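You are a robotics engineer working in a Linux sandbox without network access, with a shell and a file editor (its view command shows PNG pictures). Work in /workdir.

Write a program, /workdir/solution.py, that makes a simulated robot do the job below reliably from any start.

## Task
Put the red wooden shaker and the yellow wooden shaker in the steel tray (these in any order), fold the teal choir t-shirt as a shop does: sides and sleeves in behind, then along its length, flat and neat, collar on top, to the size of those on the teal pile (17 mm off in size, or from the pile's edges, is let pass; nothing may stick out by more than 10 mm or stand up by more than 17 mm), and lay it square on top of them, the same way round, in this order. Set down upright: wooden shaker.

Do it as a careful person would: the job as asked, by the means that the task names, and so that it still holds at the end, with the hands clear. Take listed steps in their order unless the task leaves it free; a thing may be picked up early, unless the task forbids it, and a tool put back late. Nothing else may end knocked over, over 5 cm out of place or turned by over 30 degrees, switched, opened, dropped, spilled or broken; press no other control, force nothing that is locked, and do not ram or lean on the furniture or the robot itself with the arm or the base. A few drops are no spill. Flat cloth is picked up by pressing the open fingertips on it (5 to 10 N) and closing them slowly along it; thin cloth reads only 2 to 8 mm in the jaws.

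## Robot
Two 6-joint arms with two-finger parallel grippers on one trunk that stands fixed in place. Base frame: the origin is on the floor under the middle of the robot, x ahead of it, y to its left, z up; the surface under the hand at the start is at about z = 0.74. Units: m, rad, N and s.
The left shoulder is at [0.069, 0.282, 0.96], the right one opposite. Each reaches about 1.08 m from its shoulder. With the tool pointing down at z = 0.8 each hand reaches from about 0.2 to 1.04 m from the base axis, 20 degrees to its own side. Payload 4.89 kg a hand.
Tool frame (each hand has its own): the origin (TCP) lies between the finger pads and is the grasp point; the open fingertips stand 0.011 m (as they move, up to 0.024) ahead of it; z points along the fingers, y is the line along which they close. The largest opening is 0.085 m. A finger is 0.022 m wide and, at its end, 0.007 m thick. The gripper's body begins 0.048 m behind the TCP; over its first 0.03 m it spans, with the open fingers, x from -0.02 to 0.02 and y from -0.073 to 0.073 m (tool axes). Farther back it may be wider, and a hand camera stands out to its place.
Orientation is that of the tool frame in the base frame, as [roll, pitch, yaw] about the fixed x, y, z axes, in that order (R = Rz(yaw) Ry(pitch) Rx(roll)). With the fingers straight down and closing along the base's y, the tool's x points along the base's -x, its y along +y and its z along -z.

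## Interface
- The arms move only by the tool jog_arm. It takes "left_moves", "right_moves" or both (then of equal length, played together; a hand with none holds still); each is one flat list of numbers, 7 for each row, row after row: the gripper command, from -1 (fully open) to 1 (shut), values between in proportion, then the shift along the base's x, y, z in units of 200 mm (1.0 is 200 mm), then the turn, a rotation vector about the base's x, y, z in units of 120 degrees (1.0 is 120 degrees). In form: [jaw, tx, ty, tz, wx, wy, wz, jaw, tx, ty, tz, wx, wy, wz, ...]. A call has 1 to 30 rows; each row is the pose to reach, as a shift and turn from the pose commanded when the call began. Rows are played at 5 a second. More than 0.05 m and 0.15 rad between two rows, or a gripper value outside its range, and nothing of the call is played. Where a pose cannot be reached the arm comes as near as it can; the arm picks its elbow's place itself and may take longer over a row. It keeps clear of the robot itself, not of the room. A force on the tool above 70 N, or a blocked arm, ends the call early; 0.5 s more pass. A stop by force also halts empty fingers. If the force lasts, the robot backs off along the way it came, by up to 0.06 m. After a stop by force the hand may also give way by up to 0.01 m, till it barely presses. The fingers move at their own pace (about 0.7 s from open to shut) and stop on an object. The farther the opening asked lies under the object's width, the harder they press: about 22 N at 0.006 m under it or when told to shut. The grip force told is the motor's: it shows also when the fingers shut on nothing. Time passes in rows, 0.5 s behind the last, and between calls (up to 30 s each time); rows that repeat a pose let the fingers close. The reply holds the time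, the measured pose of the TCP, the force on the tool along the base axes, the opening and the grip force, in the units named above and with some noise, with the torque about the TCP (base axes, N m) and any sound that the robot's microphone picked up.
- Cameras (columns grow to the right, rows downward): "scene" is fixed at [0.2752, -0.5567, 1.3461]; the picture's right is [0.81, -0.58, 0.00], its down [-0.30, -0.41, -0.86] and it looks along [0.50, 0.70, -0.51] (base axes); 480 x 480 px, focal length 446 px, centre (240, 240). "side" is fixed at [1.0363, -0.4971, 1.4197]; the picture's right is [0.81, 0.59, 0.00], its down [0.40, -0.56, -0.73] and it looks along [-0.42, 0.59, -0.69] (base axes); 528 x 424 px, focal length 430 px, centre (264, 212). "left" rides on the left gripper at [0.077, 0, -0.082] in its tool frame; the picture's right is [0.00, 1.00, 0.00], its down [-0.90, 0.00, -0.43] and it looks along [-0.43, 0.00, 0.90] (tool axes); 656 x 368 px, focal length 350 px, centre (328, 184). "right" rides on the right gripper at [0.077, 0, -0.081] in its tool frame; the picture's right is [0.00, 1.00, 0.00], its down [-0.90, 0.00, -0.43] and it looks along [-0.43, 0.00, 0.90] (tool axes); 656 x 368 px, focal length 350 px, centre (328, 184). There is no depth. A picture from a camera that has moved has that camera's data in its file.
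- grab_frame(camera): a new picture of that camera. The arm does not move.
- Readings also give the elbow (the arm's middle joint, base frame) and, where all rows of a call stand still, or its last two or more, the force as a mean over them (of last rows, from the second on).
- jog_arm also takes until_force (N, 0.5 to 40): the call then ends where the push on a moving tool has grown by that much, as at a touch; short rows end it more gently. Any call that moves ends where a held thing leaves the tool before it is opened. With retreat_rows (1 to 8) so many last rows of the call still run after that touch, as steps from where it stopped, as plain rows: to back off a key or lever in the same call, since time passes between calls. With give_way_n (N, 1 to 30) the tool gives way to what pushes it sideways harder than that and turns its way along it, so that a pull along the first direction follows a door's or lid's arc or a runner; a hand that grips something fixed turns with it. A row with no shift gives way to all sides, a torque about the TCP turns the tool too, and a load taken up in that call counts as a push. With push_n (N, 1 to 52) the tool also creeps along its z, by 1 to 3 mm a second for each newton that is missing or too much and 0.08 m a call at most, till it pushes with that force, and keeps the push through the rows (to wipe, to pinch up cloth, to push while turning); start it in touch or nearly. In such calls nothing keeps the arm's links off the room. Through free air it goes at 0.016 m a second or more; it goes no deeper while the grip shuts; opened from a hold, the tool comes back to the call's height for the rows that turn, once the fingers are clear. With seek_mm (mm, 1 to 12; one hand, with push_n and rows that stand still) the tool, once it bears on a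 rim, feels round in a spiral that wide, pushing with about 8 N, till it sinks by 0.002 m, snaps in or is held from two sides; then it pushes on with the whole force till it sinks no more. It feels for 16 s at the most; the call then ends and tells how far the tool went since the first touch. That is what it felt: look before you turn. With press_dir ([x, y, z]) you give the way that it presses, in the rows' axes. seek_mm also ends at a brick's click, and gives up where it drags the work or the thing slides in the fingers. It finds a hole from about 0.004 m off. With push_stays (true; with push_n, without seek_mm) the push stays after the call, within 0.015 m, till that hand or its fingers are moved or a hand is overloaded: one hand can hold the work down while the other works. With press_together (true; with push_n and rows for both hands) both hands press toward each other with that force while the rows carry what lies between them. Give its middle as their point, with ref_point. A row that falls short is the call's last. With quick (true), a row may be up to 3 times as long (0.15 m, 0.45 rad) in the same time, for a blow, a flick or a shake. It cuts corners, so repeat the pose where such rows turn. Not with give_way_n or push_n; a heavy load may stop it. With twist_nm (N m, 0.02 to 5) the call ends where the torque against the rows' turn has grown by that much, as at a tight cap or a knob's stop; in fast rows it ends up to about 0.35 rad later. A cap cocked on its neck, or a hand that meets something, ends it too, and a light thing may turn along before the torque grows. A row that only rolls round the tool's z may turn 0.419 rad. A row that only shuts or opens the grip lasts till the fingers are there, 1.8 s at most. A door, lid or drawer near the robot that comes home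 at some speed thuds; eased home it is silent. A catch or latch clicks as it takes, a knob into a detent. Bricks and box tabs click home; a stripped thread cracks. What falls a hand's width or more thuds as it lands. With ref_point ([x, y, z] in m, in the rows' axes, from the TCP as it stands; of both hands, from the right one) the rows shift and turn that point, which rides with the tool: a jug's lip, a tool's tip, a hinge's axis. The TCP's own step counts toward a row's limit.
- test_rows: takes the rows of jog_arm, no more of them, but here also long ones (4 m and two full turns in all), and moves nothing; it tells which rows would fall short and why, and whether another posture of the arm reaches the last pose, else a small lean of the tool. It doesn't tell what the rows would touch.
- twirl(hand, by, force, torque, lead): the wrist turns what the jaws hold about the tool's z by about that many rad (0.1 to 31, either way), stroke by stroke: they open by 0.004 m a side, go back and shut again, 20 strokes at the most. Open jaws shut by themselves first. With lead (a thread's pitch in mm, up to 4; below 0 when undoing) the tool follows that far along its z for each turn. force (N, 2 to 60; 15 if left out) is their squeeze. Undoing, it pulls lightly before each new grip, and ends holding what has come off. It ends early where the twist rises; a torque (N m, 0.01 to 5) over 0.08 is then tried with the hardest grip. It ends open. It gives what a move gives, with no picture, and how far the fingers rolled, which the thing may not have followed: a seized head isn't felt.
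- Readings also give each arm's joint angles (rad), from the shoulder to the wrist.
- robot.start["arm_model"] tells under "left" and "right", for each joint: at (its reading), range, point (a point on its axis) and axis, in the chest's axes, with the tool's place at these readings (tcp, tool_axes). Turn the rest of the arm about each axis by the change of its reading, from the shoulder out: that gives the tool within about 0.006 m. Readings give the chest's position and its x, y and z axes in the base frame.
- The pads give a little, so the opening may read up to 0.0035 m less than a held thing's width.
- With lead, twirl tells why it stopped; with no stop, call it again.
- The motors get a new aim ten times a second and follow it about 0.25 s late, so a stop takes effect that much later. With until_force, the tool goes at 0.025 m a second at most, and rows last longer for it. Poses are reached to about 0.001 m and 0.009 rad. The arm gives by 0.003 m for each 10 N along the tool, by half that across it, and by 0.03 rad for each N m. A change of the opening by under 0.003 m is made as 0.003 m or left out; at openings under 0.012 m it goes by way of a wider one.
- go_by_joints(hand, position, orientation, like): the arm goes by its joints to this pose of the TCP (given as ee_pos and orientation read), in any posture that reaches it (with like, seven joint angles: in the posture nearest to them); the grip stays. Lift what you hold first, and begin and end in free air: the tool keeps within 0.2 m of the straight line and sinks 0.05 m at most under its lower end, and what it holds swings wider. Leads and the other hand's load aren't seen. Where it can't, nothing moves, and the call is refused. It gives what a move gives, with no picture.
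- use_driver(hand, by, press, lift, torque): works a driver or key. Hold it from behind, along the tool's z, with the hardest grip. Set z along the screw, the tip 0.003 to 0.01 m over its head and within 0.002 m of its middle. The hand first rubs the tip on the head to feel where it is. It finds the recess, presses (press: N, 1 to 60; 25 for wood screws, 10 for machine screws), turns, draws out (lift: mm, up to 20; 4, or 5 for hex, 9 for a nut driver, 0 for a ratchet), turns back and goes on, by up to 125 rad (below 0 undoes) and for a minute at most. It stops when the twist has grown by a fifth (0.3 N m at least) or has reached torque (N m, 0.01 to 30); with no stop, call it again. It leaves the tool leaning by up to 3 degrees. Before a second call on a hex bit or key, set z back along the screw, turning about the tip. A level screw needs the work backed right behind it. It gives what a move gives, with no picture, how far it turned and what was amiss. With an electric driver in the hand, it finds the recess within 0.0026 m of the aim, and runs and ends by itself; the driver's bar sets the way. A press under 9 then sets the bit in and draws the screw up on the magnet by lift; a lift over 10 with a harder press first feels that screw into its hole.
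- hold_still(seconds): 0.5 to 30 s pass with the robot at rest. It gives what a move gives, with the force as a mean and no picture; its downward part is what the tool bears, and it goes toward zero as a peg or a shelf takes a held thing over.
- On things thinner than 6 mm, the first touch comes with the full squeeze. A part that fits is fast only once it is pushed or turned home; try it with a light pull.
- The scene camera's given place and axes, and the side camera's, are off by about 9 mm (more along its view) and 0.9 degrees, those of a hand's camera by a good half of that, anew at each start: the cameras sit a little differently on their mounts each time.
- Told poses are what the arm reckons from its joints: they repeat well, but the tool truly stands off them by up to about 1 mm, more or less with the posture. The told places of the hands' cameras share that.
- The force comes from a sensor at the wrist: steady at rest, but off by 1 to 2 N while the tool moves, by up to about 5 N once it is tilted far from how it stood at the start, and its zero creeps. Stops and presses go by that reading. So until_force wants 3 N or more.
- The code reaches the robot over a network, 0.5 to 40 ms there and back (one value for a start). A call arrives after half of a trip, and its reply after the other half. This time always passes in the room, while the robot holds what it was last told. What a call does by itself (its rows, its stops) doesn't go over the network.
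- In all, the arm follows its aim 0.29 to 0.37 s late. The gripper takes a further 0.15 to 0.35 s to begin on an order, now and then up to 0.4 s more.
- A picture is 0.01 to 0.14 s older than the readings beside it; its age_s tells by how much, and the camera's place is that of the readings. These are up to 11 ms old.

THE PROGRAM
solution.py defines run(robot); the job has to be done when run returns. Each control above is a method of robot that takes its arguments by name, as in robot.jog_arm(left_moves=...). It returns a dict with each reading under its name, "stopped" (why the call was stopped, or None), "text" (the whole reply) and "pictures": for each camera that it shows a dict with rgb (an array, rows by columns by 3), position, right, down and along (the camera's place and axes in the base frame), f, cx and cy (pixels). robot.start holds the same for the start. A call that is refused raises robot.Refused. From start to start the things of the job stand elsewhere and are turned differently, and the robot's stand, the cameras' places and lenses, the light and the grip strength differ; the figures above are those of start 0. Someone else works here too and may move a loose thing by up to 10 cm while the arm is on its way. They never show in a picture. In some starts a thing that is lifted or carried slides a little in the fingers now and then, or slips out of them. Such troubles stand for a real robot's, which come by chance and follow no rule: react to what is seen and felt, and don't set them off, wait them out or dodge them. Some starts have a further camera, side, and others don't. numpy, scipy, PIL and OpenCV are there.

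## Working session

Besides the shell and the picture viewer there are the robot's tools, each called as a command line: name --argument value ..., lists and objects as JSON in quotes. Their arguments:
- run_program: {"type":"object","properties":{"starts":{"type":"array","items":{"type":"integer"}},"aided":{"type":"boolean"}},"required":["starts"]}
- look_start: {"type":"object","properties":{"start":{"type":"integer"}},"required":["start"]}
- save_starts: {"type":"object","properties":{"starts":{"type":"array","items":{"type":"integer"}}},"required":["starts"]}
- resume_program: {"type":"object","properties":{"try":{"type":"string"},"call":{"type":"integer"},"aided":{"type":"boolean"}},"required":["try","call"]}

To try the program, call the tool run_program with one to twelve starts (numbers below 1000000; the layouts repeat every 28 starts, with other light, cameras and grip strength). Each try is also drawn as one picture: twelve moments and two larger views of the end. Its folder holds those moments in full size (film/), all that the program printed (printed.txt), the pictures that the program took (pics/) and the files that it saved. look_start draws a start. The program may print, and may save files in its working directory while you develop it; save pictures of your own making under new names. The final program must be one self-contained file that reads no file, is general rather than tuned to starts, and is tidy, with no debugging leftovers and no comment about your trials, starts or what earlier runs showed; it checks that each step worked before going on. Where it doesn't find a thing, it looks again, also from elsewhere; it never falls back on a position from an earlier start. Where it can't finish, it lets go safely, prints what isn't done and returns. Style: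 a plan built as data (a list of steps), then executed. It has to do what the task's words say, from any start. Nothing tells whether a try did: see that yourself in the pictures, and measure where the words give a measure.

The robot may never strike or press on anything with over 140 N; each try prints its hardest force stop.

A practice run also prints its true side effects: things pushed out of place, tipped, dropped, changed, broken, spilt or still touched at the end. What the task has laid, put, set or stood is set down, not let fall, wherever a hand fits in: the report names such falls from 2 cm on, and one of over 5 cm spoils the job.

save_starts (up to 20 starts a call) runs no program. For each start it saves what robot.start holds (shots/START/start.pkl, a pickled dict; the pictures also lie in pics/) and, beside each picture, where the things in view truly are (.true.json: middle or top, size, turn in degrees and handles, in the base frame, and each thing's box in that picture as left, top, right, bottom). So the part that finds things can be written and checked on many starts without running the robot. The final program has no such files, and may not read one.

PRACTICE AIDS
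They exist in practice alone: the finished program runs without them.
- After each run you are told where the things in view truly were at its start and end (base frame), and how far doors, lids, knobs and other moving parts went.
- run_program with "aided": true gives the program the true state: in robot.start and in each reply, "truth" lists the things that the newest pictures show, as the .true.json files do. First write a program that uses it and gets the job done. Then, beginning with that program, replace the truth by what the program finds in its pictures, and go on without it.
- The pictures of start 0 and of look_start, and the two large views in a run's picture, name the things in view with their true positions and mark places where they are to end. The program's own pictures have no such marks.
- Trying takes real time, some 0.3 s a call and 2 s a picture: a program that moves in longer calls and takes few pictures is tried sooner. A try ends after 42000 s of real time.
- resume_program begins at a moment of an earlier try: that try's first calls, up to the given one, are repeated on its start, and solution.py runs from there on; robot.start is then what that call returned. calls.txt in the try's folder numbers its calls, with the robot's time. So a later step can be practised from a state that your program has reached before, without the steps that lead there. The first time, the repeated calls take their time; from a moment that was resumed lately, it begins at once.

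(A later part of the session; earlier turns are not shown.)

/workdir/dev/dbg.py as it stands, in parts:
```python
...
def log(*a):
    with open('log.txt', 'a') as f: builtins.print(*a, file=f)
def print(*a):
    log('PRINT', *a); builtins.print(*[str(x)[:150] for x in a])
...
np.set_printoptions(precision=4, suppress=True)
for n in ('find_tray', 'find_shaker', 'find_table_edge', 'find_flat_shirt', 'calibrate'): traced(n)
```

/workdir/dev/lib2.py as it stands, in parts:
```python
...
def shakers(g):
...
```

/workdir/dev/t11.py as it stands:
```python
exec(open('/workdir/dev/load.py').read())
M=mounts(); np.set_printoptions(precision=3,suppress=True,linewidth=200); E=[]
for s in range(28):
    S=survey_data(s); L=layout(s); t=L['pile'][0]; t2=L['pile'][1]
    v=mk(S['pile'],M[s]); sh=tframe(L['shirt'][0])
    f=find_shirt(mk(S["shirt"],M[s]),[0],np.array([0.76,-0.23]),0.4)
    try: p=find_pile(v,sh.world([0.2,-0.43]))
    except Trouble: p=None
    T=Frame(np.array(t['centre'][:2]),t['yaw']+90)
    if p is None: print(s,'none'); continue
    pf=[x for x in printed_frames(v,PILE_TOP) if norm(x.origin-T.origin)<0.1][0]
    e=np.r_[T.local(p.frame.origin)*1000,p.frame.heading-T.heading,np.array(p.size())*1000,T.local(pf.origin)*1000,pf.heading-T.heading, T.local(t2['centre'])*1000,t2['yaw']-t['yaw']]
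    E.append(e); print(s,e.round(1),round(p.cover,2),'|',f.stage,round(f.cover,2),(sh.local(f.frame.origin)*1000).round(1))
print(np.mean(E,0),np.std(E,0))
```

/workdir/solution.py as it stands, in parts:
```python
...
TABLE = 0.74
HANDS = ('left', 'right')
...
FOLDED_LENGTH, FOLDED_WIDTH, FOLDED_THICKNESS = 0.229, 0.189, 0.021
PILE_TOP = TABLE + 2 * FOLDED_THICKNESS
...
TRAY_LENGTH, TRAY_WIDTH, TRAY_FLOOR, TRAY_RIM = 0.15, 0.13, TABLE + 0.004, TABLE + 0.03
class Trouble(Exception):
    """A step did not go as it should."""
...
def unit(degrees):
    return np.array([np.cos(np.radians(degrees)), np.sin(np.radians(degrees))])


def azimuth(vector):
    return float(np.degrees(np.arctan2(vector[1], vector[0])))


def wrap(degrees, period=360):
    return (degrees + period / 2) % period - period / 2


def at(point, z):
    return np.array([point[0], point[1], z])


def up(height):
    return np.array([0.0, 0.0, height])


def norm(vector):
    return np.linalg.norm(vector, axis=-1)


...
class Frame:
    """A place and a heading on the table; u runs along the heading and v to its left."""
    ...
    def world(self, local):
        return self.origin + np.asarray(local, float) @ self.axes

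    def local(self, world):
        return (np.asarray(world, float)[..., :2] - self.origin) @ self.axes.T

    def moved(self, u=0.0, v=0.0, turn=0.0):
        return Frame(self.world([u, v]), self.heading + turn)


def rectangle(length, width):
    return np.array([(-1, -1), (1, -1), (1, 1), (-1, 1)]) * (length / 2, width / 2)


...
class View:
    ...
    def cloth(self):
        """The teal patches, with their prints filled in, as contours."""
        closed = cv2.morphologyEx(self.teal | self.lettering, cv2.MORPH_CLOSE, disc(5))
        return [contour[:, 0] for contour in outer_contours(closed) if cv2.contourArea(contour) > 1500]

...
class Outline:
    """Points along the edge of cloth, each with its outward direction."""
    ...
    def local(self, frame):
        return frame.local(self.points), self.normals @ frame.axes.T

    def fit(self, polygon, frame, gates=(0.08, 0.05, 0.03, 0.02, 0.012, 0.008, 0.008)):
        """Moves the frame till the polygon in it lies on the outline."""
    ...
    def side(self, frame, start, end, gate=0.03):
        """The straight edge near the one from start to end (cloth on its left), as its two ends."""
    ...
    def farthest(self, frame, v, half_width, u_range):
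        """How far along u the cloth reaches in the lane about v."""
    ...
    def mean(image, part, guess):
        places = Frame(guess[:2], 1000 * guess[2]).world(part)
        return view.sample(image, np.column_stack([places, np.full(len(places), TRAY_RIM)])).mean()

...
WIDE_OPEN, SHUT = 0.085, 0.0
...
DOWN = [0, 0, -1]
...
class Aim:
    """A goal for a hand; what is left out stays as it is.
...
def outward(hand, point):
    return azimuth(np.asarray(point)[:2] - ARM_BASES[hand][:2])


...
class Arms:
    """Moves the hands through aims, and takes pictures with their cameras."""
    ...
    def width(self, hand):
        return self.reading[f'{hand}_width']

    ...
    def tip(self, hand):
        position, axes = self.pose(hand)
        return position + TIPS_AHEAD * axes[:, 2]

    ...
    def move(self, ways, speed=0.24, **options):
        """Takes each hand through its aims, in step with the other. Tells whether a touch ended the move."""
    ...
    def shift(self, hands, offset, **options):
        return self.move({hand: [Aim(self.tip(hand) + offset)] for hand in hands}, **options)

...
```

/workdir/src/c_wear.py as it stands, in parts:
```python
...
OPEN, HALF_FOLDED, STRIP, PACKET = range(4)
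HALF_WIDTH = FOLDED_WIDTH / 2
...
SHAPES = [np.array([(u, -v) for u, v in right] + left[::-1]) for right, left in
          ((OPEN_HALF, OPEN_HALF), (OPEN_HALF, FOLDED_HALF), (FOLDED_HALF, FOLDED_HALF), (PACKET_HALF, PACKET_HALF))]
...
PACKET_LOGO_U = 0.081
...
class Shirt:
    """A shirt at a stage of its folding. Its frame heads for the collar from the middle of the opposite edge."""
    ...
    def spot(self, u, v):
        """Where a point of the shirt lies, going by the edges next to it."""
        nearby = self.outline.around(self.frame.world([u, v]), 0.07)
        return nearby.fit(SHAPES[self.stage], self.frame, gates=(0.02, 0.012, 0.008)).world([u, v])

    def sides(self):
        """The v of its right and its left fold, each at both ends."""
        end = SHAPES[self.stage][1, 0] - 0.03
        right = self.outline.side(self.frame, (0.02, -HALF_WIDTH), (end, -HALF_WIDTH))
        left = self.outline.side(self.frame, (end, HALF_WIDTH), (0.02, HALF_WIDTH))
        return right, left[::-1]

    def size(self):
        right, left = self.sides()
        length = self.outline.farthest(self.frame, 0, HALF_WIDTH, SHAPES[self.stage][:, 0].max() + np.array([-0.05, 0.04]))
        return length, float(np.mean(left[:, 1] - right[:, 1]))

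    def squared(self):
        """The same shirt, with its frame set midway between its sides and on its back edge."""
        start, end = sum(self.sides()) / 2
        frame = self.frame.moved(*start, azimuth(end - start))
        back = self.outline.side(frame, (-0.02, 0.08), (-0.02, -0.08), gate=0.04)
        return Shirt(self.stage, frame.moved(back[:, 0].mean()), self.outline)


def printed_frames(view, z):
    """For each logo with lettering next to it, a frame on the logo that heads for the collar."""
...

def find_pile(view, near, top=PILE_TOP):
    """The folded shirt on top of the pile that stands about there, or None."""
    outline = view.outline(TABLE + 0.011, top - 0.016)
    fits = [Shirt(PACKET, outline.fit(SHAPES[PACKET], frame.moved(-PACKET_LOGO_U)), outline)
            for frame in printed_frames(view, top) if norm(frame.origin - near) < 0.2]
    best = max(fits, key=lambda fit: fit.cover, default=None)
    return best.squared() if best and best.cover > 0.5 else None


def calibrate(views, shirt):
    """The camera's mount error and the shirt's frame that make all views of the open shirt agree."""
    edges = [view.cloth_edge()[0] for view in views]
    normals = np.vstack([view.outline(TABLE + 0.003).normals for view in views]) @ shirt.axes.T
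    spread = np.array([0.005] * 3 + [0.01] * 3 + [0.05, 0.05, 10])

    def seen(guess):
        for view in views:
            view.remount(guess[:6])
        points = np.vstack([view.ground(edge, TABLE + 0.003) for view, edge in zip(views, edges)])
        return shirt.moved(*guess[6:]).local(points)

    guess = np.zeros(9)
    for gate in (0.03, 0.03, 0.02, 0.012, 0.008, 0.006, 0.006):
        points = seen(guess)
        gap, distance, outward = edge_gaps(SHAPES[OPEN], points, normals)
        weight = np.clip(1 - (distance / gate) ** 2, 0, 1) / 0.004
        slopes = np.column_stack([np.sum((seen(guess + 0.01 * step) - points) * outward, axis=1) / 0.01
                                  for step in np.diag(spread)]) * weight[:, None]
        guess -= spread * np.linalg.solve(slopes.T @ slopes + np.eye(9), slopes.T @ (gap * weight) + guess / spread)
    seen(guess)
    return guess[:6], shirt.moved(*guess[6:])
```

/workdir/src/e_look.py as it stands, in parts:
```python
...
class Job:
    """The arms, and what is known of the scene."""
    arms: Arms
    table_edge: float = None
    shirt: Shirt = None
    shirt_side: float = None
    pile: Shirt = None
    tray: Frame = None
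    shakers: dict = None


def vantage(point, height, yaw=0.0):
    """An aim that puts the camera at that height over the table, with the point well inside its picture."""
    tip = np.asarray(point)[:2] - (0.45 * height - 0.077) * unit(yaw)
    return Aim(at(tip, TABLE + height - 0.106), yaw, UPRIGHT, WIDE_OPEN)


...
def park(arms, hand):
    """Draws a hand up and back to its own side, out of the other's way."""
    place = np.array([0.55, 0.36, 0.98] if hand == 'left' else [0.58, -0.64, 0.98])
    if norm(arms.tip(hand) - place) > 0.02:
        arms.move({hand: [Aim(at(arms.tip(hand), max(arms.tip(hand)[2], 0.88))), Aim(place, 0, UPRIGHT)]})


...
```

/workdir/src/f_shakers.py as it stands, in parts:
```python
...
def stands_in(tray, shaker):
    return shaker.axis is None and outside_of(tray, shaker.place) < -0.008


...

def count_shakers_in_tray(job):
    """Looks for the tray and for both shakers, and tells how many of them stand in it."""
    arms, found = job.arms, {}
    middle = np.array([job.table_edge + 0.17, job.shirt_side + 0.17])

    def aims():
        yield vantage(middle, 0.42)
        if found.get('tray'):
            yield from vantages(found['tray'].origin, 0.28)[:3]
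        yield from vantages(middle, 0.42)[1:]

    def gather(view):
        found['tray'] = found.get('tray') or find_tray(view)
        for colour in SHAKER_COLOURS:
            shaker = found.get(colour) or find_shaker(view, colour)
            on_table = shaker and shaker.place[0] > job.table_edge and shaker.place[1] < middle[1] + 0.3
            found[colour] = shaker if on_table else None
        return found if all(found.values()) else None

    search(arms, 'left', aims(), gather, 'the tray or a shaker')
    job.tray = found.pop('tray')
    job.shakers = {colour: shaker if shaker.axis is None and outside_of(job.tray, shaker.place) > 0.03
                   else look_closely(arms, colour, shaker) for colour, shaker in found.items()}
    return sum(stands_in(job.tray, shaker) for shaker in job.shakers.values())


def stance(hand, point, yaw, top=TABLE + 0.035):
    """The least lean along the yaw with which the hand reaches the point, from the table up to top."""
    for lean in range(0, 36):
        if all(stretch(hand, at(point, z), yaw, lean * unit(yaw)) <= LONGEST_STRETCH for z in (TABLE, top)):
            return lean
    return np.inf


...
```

```bash
cd /workdir; python3 - <<'E'
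c=open('src/c_wear.py').read()
i=c.index('def find_pile'); j=c.index('def calibrate')
c=c[:i]+'''def find_pile(view, near):
    """The top shirt of the pile that stands about there, or None."""
    outline = view.outline(TABLE + 0.011, TABLE + 0.026)
    for logo in printed_frames(view, PILE_TOP):
        pile = Shirt(PACKET, outline.fit(SHAPES[PACKET], logo.moved(-PACKET_LOGO_U)), outline)
        if norm(logo.origin - near) < 0.2 and pile.cover > 0.7:
            return Shirt(PACKET, Frame(logo.origin, pile.squared().frame.heading).moved(-PACKET_LOGO_U, -0.003), outline)
    return None


'''+c[j:]
open('src/c_wear.py','w').write(c)
E
cat > src/g_cloth.py <<'E'


# ---------------------------------------------------------------- handling cloth

EMPTY_JAWS = 0.0012


@dataclass
class Grip:
    """Where a hand is to press on cloth. The fingers close across the yaw and lean along it as reach demands."""
    point: np.ndarray
    yaw: float
    opening: float
    height: float = 0.0005
    lean: np.ndarray = None

    def aim(self, hand, above=0.0):
        lean = min(stance(hand, self.point, self.yaw), 35) * unit(self.yaw) if self.lean is None else self.lean
        z = TABLE + self.height + 0.011 * np.sin(np.radians(norm(lean))) + above
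        return Aim(at(self.point, z), self.yaw, lean, self.opening)


def approach(arms, grips, heights):
    arms.move({hand: [grip.aim(hand, above) for above in heights] for hand, grip in grips.items()})


def pinch(arms, grips):
    """Presses the open fingertips on the cloth and closes them slowly along it."""
    approach(arms, grips, (0.08, 0.03, 0))
    arms.move({hand: [Aim(arms.tip(hand) + (-1) ** row * at(0.0003 * unit(grip.yaw), 0),
                          opening=grip.opening * max(1 - row / 4, 0)) for row in range(1, 8)]
               for hand, grip in grips.items()}, push_n=7, press_dir=DOWN)
    check_hold(arms, grips)


def check_hold(arms, hands):
    for hand in hands:
        if arms.width(hand) < EMPTY_JAWS:
            raise Trouble(f'the {hand} hand has no cloth in it')


def carry(arms, hands, frame, stations, upright=False, **options):
    """Moves hands as if they were fixed to the frame, which goes through stations of (frame, height)."""
    ways = {}
    for hand in hands:
        state = arms.state(hand)
        ways[hand] = [Aim(at(goal.world(frame.local(state[:2])), state[2] if z is None else z),
                          state[3] + goal.heading - frame.heading, state[4:6] * (1 - upright * (index + 1) / len(stations)))
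                      for index, (goal, z) in enumerate(stations)]
    arms.move(ways, **options)


def between(frame, goal, count):
    """Frames that lead from one to the other in even steps."""
    return [Frame(frame.origin + share * (goal.origin - frame.origin), frame.heading + share * (goal.heading - frame.heading))
            for share in np.arange(1, count + 1) / count]


def slide(job, grips, goal):
    """Slides the shirt over the table under open fingers, till its frame is at the goal."""
    arms, shirt = job.arms, job.shirt
    approach(arms, grips, (0.08, 0.012))
    for hand in grips:
        if not arms.shift([hand], up(-0.04), until_force=3):
            raise Trouble(f'the {hand} hand did not touch the shirt')
    middle = shirt.frame.local(shirt.middle)
    frames = between(shirt.frame.moved(*middle), goal.moved(*middle), 6)
    carry(arms, grips, shirt.frame.moved(*middle), [(frame, None) for frame in frames], speed=0.1, push_n=3, press_dir=DOWN)
    job.shirt = Shirt(shirt.stage, goal)
    arms.shift(grips, up(0.06))


def brush_off(arms, way, reach):
    """Lets go of an edge that has been folded over, and brushes it out flat the way it came."""
    arms.move({hand: [Aim(arms.tip(hand) + at(0.015 * way, 0), opening=0.04)] for hand in HANDS})
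    arms.move({hand: [Aim(arms.tip(hand) + at(reach * way, 0.002)), Aim(arms.tip(hand) + at(reach * way, 0.06))]
               for hand in HANDS}, speed=0.12)


# ---------------------------------------------------------------- folding

PINCH_LINE = -0.092
TUNE = dict(sweep2=0.03, sweep3=0.03, arc3=0.11, beyond=0.005, land3=0.02, stretch3=0.002)


def tray_side(job):
    return job.tray.world(rectangle(TRAY_LENGTH, TRAY_WIDTH))[:, 1].min()


def fold_first_side(job):
    """Lifts the shirt by its right fold line, and draws it over the table's edge so that it lands face down."""
    arms, shirt, edge = job.arms, job.shirt.frame, job.table_edge
    hem, shoulder = job.shirt.spot(0.018, PINCH_LINE), job.shirt.spot(0.397, PINCH_LINE)
    turn = next((turn for turn in (0, 10, 20) if stance('left', hem, shirt.heading - turn) <= 22), 30)
    park(arms, 'right')
    pinch(arms, {'left': Grip(hem, shirt.heading - turn, 0.036)})
    arms.move({'left': [Aim(arms.tip('left') + up(0.005), lean=33 * unit(-75))]})
    pinch(arms, {'right': Grip(shoulder, shirt.heading, 0.036)})
    arms.shift(['right'], at(0.003 * unit(shirt.heading), 0.005))

    held = Frame(hem, shirt.heading).moved(0.19)
    lifted = Frame(held.origin + (-0.05, 0.02), held.heading - 3)
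    y = tray_side(job) - 0.04 - 0.208
    hanging = Frame(np.array([edge - 0.12, y]), -90)
    rise = zip([lifted] + between(lifted, hanging, 12), np.linspace(0.81, 1.09, 13))
    carry(arms, HANDS, held, list(rise), upright=True)
    check_hold(arms, HANDS)
    wipe = [(-0.12, 0.09), (-0.04, 0.045), (0.28, 0.035), (0.35, 0.008)]
    carry(arms, HANDS, hanging, [(Frame(np.array([edge + x, y]), -90), TABLE + z) for x, z in wipe], speed=0.17)
    job.shirt = Shirt(HALF_FOLDED, Frame(np.array([edge + 0.37, y]), -90).moved(-0.208, -HALF_WIDTH))
    arms.grip(left=0.03, right=0.03)
    arms.shift(HANDS, up(0.06))


def fold_second_side(job):
    """Turns the other side over by the hem's corner and the sleeve's tip."""
    arms, shirt = job.arms, job.shirt
    frame, across = shirt.frame, unit(shirt.frame.heading + 90)
    fold = np.polyfit(*shirt.outline.side(frame, (0.37, HALF_WIDTH), (0.04, HALF_WIDTH)).T, 1)
    grips = {'left': Grip(shirt.spot(0.02, -0.15), frame.heading, 0.036),
             'right': Grip(shirt.spot(0.338, -0.239), frame.heading, 0.028)}
    pinch(arms, grips)
    ways = {}
    for hand, slack in zip(HANDS, (0.012, 0.02)):
        u, v = frame.local(grips[hand].point)
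        radius = np.polyval(fold, u) - FOLDED_WIDTH - v - slack
        ways[hand] = [Aim(at(grips[hand].point + radius * (1 - np.cos(angle)) * across,
                             TABLE + 0.008 + 0.007 * angle / np.pi + 0.75 * radius * np.sin(angle)))
                      for angle in np.linspace(0, np.pi, 7)[1:]]
    arms.move(ways, speed=0.15)
    job.shirt = Shirt(STRIP, frame)
    brush_off(arms, across, TUNE['sweep2'])


def slanted(job):
    """Where the strip has to lie for both hands to reach its shoulders."""
    return Frame(np.array([job.table_edge + 0.385, tray_side(job) - 0.11]), -135)


def turn_strip(job):
    frame, goal = job.shirt.frame, slanted(job)
    lean = stance('left', goal.world([0.06, -0.05]), outward('left', goal.origin)) * unit(outward('left', goal.origin))
    slide(job, {'left': Grip(frame.world([0.06, -0.05]), frame.heading + 75, 0.02, 0.012, lean),
                'right': Grip(frame.world([0.35, 0]), frame.heading + 180, WIDE_OPEN, 0.012)}, goal)


def fold_length(job):
    """Takes both shoulders, draws the strip back within reach, and turns its collar end over onto the hem."""
    arms, shirt = job.arms, job.shirt
    frame, yaw = shirt.frame, shirt.frame.heading + 90
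    lanes = dict(zip(HANDS, (-0.078, 0.078)))
    ends = {hand: shirt.outline.farthest(frame, v, 0.006, (0.39, 0.46)) for hand, v in lanes.items()}
    grips = {hand: Grip(frame.world([ends[hand] - 0.022, v]), yaw, 0.042, 0.002) for hand, v in lanes.items()}
    grips['left'].lean = max(stance('left', grips['left'].point, yaw), 22) * unit(yaw)
    pinch(arms, grips)

    start = np.mean(list(ends.values())) - 0.022
    draw = next(draw for draw in np.arange(0.03, 0.3, 0.01) if stance('right', frame.world([draw, 0.078]), yaw, 0.8) <= 5)
    drawn = frame.moved(draw)
    arms.move({hand: [Aim(arms.tip(hand) + at(np.sign(v) * TUNE['stretch3'] / 2 * unit(yaw), 0.015))] for hand, v in lanes.items()})
    height = TUNE['arc3']
    arc = [(start, 0.025), (start - 0.03, 0.6 * height), (start - 0.1, 0.92 * height), (0.21, height), (0.1, 0.85 * height)]
    carry(arms, HANDS, frame.moved(start), [(drawn.moved(u), TABLE + z) for u, z in arc], speed=0.15)
    check_hold(arms, HANDS)
    hem = find_hem(arms, drawn)
    carry(arms, HANDS, drawn.moved(0.1), [(hem.moved(0.03), TABLE + 0.5 * height),
                                          (hem.moved(-TUNE['beyond']), TABLE + TUNE['land3'])], speed=0.12)
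    job.shirt = Shirt(PACKET, hem.moved(0.18, 0, 180))
    brush_off(arms, -unit(frame.heading), TUNE['sweep3'])


def find_hem(arms, frame):
    """The strip's frame, set on its hem as the right hand sees it from above."""
    outline = arms.look('right').outline(TABLE + 0.004)
    try:
        return frame.moved(outline.side(frame, (0, 0.08), (0, -0.02), gate=0.04)[:, 0].mean())
    except Trouble:
        return frame


# ---------------------------------------------------------------- onto the pile

def beside_pile(job):
    return job.pile.frame.moved(0, 0.23)


def bring_beside_pile(job):
    shirt = job.shirt
    slide(job, {'right': Grip(shirt.frame.world([0.1, 0]), shirt.frame.heading, WIDE_OPEN, 0.02)}, beside_pile(job))


def lay_on_pile(job):
    """Takes the packet by the middle of its right side and draws it onto the pile, shaking it out flat."""
    arms, packet, pile = job.arms, job.shirt, job.pile.frame
    left = unit(packet.frame.heading + 90)
    u, v = 0.105, packet.sides()[0][:, 1].mean()
    pinch(arms, {'right': Grip(packet.frame.world([u, v + 0.02]), packet.frame.heading, 0.05, 0.002, 10 * left)})
    arms.move({'right': [Aim(at(arms.tip('right') + at(0.01 * left, 0), 0.84), pile.heading, 35 * left)]}, speed=0.12)
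    way = [(0, 0.034, 0.85), (0, -0.036, 0.83), (0, -0.071, 0.795),
           (0.035, -0.074, 0.797), (-0.025, -0.077, 0.797), (0.025, -0.079, 0.797), (-0.012, -0.081, 0.797), (0.008, -0.081, 0.797)]
    arms.move({'right': [Aim(at(pile.world([u + along, across]), z)) for along, across, z in way]}, speed=0.12)
    check_hold(arms, ['right'])
    job.shirt = Shirt(PACKET, pile)
    job.laid = True
    arms.grip(right=0.03)
    arms.shift(['right'], at(-0.012 * left, 0.05))


def look_at_top(job):
    arms, pile = job.arms, job.pile
    for yaw in (0, 70, -70):
        arms.move({'right': [vantage(pile.middle - 0.04 * unit(yaw), 0.36, yaw)]})
        arms.look('right')
E
cat > src/z_plan.py <<'E'


# ---------------------------------------------------------------- the plan

@dataclass
class Step:
    """An action, and the looks and the check that tell whether it is still needed."""
    name: str
    looks: list
    done: callable
    action: callable = None
    tries: int = 3


def let_go(arms):
    """Sets down whatever a hand still holds, opens both hands and lifts them clear."""
    for hand in HANDS:
        try:
            if arms.openings[hand] == SHUT:
                arms.grip(**{hand: SHUT})
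                if arms.width(hand) > 0.001:
                    arms.move({hand: [Aim(at(arms.tip(hand), TABLE))]}, until_force=4)
                arms.grip(**{hand: min(arms.width(hand) + 0.025, WIDE_OPEN)})
            if arms.tip(hand)[2] < 0.89:
                arms.move({hand: [Aim(at(arms.tip(hand), 0.9))]}, speed=0.15)
        except Trouble as trouble:
            print(f'While letting go: {trouble}')


def carry_out(step, job):
    for tried in range(step.tries + 1):
        try:
            for look in step.looks:
                look(job)
            if step.done(job):
                return True
            if tried < step.tries:
                step.action(job)
        except Trouble as trouble:
            print(f'{step.name}: {trouble}')
            let_go(job.arms)
    return False


def lies_at(job, goal, distance, angle):
    frame = job.shirt.frame
    return norm(frame.origin - goal.origin) < distance and abs(wrap(frame.heading - goal.heading)) < angle


PLAN = [
    Step('look the table over', [survey], lambda job: True),
    Step('put the shakers in the tray', [look_at_shakers], shakers_in_tray, put_shaker_in_tray, tries=10),
    Step('fold the first side in', [look_at_shirt], lambda job: job.shirt.stage >= HALF_FOLDED, fold_first_side),
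    Step('fold the second side in', [], lambda job: job.shirt.stage >= STRIP, fold_second_side),
    Step('turn the strip', [look_at_shirt], lambda job: lies_at(job, slanted(job), 0.03, 7), turn_strip),
    Step('fold it along its length', [look_at_shirt], lambda job: job.shirt.stage == PACKET, fold_length),
    Step('bring it beside the pile', [look_at_pile, look_at_shirt], lambda job: lies_at(job, beside_pile(job), 0.015, 2), bring_beside_pile),
    Step('lay it on the pile', [], lambda job: job.laid, lay_on_pile, tries=1),
    Step('look', [look_at_top], lambda job: True),
]


def run(robot):
    job = Job(Arms(robot))
    for index, step in enumerate(PLAN):
        if not carry_out(step, job):
            print('Not done:', '; '.join(step.name for step in PLAN[index:]))
            return
    print('The job is done.')
E
python3 - <<'E'
z=open('/workdir/src/z_plan.py').read()
z=z.replace("Step('fold the second side in', [],","Step('fold the second side in', [look_at_shirt],")
open('/workdir/src/z_plan.py','w').write(z)
f=open('/workdir/src/f_shakers.py').read()
f=f.replace('''def count_shakers_in_tray(job):
    """Looks for the tray and for both shakers, and tells how many of them stand in it."""
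''','''def look_at_shakers(job):
    """Looks for the tray and for both shakers."""
''').replace('''    return sum(stands_in(job.tray, shaker) for shaker in job.shakers.values())
''','''

def shakers_in_tray(job):
    return all(stands_in(job.tray, shaker) for shaker in job.shakers.values())
''')
open('/workdir/src/f_shakers.py','w').write(f)
e=open('/workdir/src/e_look.py').read()
e=e.replace("    shakers: dict = None\n","    shakers: dict = None\n    laid: bool = False\n")
open('/workdir/src/e_look.py','w').write(e)
d=open('/workdir/dev/dbg.py').read()
d=d.replace("('find_tray', 'find_shaker', 'find_table_edge', 'find_flat_shirt', 'calibrate')","('find_tray', 'find_table_edge')")
d+='''
START = int(os.getcwd().split('start')[-1]) if 'start' in os.getcwd() else -1
def _shown(name):
    f = globals()[name]
    def g(*a, **k):
        r = f(*a, **k)
        try: size = np.round(r.size(), 3) if r and r.stage >= STRIP else ''
        except Trouble: size = '?'
        log('     ', name, r and (r.stage, r.frame.origin, round(r.frame.heading, 1), 'cover', round(r.cover, 2), size)); return r
    globals()[name] = g
_shown('find_shirt'); _shown('find_pile')
'''
open('/workdir/dev/dbg.py','w').write(d)
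E
cat > dev/k2.py <<'E'

# dry run: cloth steps in the air
_reach = reaching; _tip = Arms.tip; DRY = [0.0]
def reaching(hand, state):
    p, R = _reach(hand, state); return p + up(DRY[0]), R
Arms.tip = lambda self, hand: _tip(self, hand) - up(DRY[0])
_mv = Arms.move
def _move(self, ways, speed=0.24, **options):
    if not DRY[0]: return _mv(self, ways, speed, **options)
    if 'until_force' in options:
        _mv(self, {h: [Aim(self.tip(h) - up(0.012))] for h in ways}); return True
    return _mv(self, ways, speed)
Arms.move = _move
def check_hold(arms, hands): pass
def find_hem(arms, frame): return frame
def synth(shirt):
    P = shirt.frame.world(SHAPES[shirt.stage]); pts, ns = [], []
    for a, b in zip(P, np.roll(P, -1, 0)):
        for q in np.linspace(a, b, int(norm(b - a) / 0.002) + 1): pts.append(q); ns.append(unit(azimuth(b - a) - 90))
    return Shirt(shirt.stage, shirt.frame, Outline(np.array(pts), np.array(ns)))
def fake_look(job):
    DRY[0] = 0.02
    stage, middle = job.shirt.stage, job.shirt.middle
    yaw = wrap(job.shirt.frame.heading + 90, 180) if stage in (HALF_FOLDED, STRIP) else 0
    park(job.arms, 'left')
    job.arms.move({'right': [vantage(middle - 0.05 * unit(yaw), (0.47, 0.45, 0.4, 0.32)[stage], yaw)]})
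    job.shirt = synth(job.shirt)
def let_go(arms):
    log(arms.reading['text'][:900]); raise SystemError
for s in PLAN[2:]:
    s.looks = [fake_look if l is look_at_shirt else l for l in s.looks]
del PLAN[-1]
_run = run
def run(robot):
    try: _run(robot)
    except SystemError: pass
E
cat src/*.py dev/dbg.py dev/k2.py > solution.py; python3 -c "exec(open('solution.py').read())"; python3 dev/t11.py | tail -1
```

```text
[-114.147    0.447    0.341  225.242  181.524  -33.171    3.93     1.312   -1.974    3.874   -2.481] [1.371 2.006 0.571 1.301 1.849 1.382 1.465 2.064 1.96  2.923 0.5  ]
```

run_program --starts '[27,9,24,19,13]' --aided true

```text
start 27: the program ran to its end; ended at 242 s after 129 calls; force stops 0; side effects: none; picture: runs/023_start27/film.png
truly, at the start (base frame, m): wooden shaker middle [0.661, -0.055, 0.77], turned -77.0 degrees; choir tray top [0.885, 0.08, 0.744], turned -124.0 degrees; wooden shaker middle [0.731, -0.03, 0.77], turned -61.0 degrees; teal choir t-shirt middle [0.841, -0.316, 0.742], its own corners (two of the hem, then the upper outer ends) [[0.602, -0.161, 0.742], [0.618, -0.493, 0.742], [0.967, -0.563, 0.743], [0.944, -0.059, 0.743]], the middle of its top edge [1.044, -0.307, 0.742], 100% lying open
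truly, at the end (base frame, m): wooden shaker middle [0.848, 0.073, 0.774], turned -74.0 degrees; choir tray top [0.885, 0.08, 0.744], turned -124.0 degrees; wooden shaker middle [0.919, 0.086, 0.774], turned -91.0 degrees; teal choir t-shirt middle [0.841, -0.316, 0.742], its own corners (two of the hem, then the upper outer ends) [[0.602, -0.161, 0.742], [0.618, -0.493, 0.742], [0.967, -0.563, 0.743], [0.944, -0.059, 0.743]], the middle of its top edge [1.044, -0.307, 0.742], 100% lying open; folded teal t-shirt middle [0.868, -0.742, 0.771], turned -63.0 degrees; folded teal t-shirt middle [0.864, -0.743, 0.75], turned -66.0 degrees; workshop stock box middle [1.247, -0.911, 0.78], turned -87.0 degrees
The job is done.

start 9: the program ran to its end; ended at 220 s after 105 calls; force stops 0; side effects: none; picture: runs/023_start9/film.png
truly, at the start (base frame, m): wooden shaker middle [0.69, -0.027, 0.77], turned -94.0 degrees; choir tray top [0.863, 0.051, 0.744], turned -92.0 degrees; wooden shaker middle [0.708, 0.158, 0.77], turned -67.0 degrees; teal choir t-shirt middle [0.902, -0.267, 0.742], its own corners (two of the hem, then the upper outer ends) [[0.67, -0.102, 0.742], [0.671, -0.435, 0.742], [1.018, -0.519, 0.743], [1.016, -0.014, 0.743]], the middle of its top edge [1.105, -0.266, 0.742], 100% lying open; steel tray middle [0.863, 0.051, 0.755], turned -92.0 degrees
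truly, at the end (base frame, m): wooden shaker middle [0.834, 0.025, 0.774], turned -61.0 degrees; choir tray top [0.863, 0.051, 0.744], turned -92.0 degrees; wooden shaker middle [0.886, 0.074, 0.774], turned -47.0 degrees; teal choir t-shirt middle [0.902, -0.267, 0.742], its own corners (two of the hem, then the upper outer ends) [[0.67, -0.102, 0.742], [0.671, -0.435, 0.742], [1.018, -0.519, 0.743], [1.016, -0.014, 0.743]], the middle of its top edge [1.105, -0.266, 0.742], 100% lying open; folded teal t-shirt middle [0.828, -0.678, 0.771], turned -93.0 degrees; folded teal t-shirt middle [0.827, -0.678, 0.75], turned -95.0 degrees
The job is done.

start 24: the program ran to its end; ended at 211 s after 105 calls; force stops 0; side effects: none; picture: runs/023_start24/film.png
truly, at the start (base frame, m): wooden shaker middle [0.708, 0.084, 0.77], turned -61.0 degrees; choir tray top [0.861, 0.19, 0.744], turned -90.0 degrees; wooden shaker middle [0.699, 0.211, 0.77], turned 176.0 degrees; teal choir t-shirt middle [0.891, -0.183, 0.742], its own corners (two of the hem, then the upper outer ends) [[0.658, -0.018, 0.742], [0.661, -0.351, 0.742], [1.007, -0.435, 0.743], [1.004, 0.07, 0.743]], the middle of its top edge [1.094, -0.182, 0.742], 100% lying open; steel tray middle [0.861, 0.19, 0.755], turned -90.0 degrees
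truly, at the end (base frame, m): wooden shaker middle [0.835, 0.164, 0.774], turned -32.0 degrees; choir tray top [0.861, 0.19, 0.744], turned -90.0 degrees; wooden shaker middle [0.885, 0.215, 0.774], turned -165.0 degrees; teal choir t-shirt middle [0.891, -0.183, 0.742], its own corners (two of the hem, then the upper outer ends) [[0.658, -0.018, 0.742], [0.661, -0.351, 0.742], [1.007, -0.435, 0.743], [1.004, 0.07, 0.743]], the middle of its top edge [1.094, -0.182, 0.742], 100% lying open; folded teal t-shirt middle [0.849, -0.59, 0.771], turned -119.0 degrees; folded teal t-shirt middle [0.847, -0.582, 0.75], turned -122.0 degrees; steel tray middle [0.861, 0.19, 0.755], turned -90.0 degrees
The job is done.

start 19: the program ran to its end; ended at 211 s after 105 calls; force stops 0; side effects: none; picture: runs/023_start19/film.png
truly, at the start (base frame, m): wooden shaker middle [0.715, 0.174, 0.77], turned 158.0 degrees; choir tray top [0.872, 0.274, 0.744], turned -96.0 degrees; wooden shaker middle [0.677, 0.312, 0.77], turned -76.0 degrees; teal choir t-shirt middle [0.866, -0.13, 0.742], its own corners (two of the hem, then the upper outer ends) [[0.635, 0.036, 0.742], [0.634, -0.297, 0.742], [0.981, -0.383, 0.743], [0.981, 0.122, 0.743]], the middle of its top edge [1.069, -0.13, 0.742], 100% lying open
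truly, at the end (base frame, m): wooden shaker middle [0.893, 0.247, 0.774], turned 173.0 degrees; choir tray top [0.872, 0.274, 0.744], turned -96.0 degrees; wooden shaker middle [0.849, 0.301, 0.774], turned -72.0 degrees; teal choir t-shirt middle [0.866, -0.13, 0.742], its own corners (two of the hem, then the upper outer ends) [[0.635, 0.036, 0.742], [0.634, -0.297, 0.742], [0.981, -0.383, 0.743], [0.981, 0.122, 0.743]], the middle of its top edge [1.069, -0.13, 0.742], 100% lying open; folded teal t-shirt middle [0.827, -0.534, 0.771], turned -68.0 degrees; folded teal t-shirt middle [0.824, -0.531, 0.75], turned -71.0 degrees; workshop stock box middle [1.247, -0.711, 0.78], turned -87.0 degrees; steel tray middle [0.872, 0.274, 0.755], turned -96.0 degrees
The job is done.

start 13: the program ran to its end; ended at 220 s after 105 calls; force stops 0; side effects: none; picture: runs/023_start13/film.png
truly, at the start (base frame, m): wooden shaker middle [0.703, 0.009, 0.77], turned -114.0 degrees; choir tray top [0.832, 0.058, 0.744], turned -87.0 degrees; wooden shaker middle [0.667, 0.134, 0.77], turned -25.0 degrees; teal choir t-shirt middle [0.836, -0.255, 0.742], its own corners (two of the hem, then the upper outer ends) [[0.61, -0.08, 0.742], [0.599, -0.413, 0.742], [0.942, -0.511, 0.743], [0.959, -0.006, 0.743]], the middle of its top edge [1.039, -0.261, 0.742], 100% lying open; steel tray middle [0.832, 0.058, 0.755], turned -87.0 degrees; folded teal t-shirt middle [0.823, -0.68, 0.771], turned -89.0 degrees; folded teal t-shirt middle [0.822, -0.677, 0.75], turned -92.0 degrees
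truly, at the end (base frame, m): wooden shaker middle [0.857, 0.033, 0.774], turned -78.0 degrees; choir tray top [0.832, 0.058, 0.744], turned -87.0 degrees; wooden shaker middle [0.805, 0.08, 0.774], turned 2.0 degrees; teal choir t-shirt middle [0.836, -0.255, 0.742], its own corners (two of the hem, then the upper outer ends) [[0.61, -0.08, 0.742], [0.599, -0.413, 0.742], [0.942, -0.511, 0.743], [0.959, -0.006, 0.743]], the middle of its top edge [1.039, -0.261, 0.742], 100% lying open; folded teal t-shirt middle [0.823, -0.68, 0.771], turned -89.0 degrees; folded teal t-shirt middle [0.822, -0.677, 0.75], turned -92.0 degrees
The job is done.
```

```bash
cd /workdir; grep -v LOOK runs/023_start27/log.txt | grep -v "     T" | cut -c1-210 | sed -n '/fold_first_side/,$p' | grep -E "meet|reach|PRINT|fold_length|slide|lay_on" | head -40; grep PRINT runs/023*/log.txt | grep -v "is done"
cat > dev/k3.py <<'E'

ORDER = [0, 1, 2, 3, 4, 5, 8, 9, 13, 19, 24, 27]
K = ORDER.index(START) if START in ORDER else 0
TUNE.update(arc3=(0.07, 0.11, 0.15)[K % 3], sweep3=(0.03, 0.0)[K // 3 % 2], stretch3=(0.002, 0.008)[K // 6], sweep2=(0.03, 0.015)[K % 2])
log(TUNE)
_bo = brush_off
def brush_off(arms, way, reach):
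    arms.look('left'); arms.look('right'); _bo(arms, way, reach)
_ch = check_hold
def check_hold(arms, hands):
    if list(hands) == ['right'] and arms.tip('right')[2] > 0.78: arms.look('right')
    _ch(arms, hands)
_fh = find_hem
def find_hem(arms, frame):
    arms.look('left'); r = _fh(arms, frame); log('     hem', frame.local(r.origin)); return r
E
cat src/*.py dev/dbg.py dev/k3.py > solution.py; python3 -c "exec(open('solution.py').read())"; rm -f log.txt
```

```text
[98] slide/_move t=168.6 real=264 l: [ 0.811 -0.119  0.756] y=-15 l=22 w=0.02 F=[0.3, 0.5, 0.7] 
[99] slide/_move t=169.5 real=265 r: [ 0.862 -0.41   0.752] y=90 l=0 w=0.0852 F=[-0.7, 0.4, 0.5] 
[101] slide/_move t=173.7 real=271 l: [ 0.894 -0.137  0.816] y=-60 l=22 w=0.02 F=[0.0, 0.6, -0.5] r: [ 0.724 -0.377  0.812] y=45 l=1 w=0.0852 F=[0.9, 1.2, -0.1] 
[107] fold_length/_move t=190.1 real=294 l: [ 0.624 -0.364  0.761] y=-45 l=22 w=0.0 F=[0.2, 0.8, -0.4] r: [ 0.737 -0.476  0.757] y=-45 l=0 w=0.0 F=[0.5, -0.6, -0.2] 
[118] slide/_move t=218.3 real=336 r: [ 0.851 -0.249  0.76 ] y=45 l=0 w=0.0852 F=[-0.5, 0.6, 0.5] 
[120] slide/_move t=223.7 real=343 r: [ 0.754 -0.538  0.82 ] y=26 l=0 w=0.0852 F=[0.1, -0.1, -0.5] 
[126] lay_on_pile/_move t=234.3 real=359 r: [ 0.787 -0.594  0.84 ] y=26 l=35 w=0.0 F=[-1.0, -0.8, -0.5] 
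[127] lay_on_pile/_move t=239.8 real=367 r: [ 0.902 -0.813  0.798] y=26 l=23 w=0.0 F=[-1.1, 0.0, 0.0] 
[128] lay_on_pile/_move t=241.3 real=369 r: [ 0.902 -0.812  0.797] y=26 l=23 w=0.03 F=[-0.6, -0.8, -0.2] 
[129] lay_on_pile/_move t=242.4 real=370 r: [ 0.907 -0.823  0.847] y=26 l=24 w=0.03 F=[-1.3, -0.3, -0.4] 
PRINT The job is done.
```

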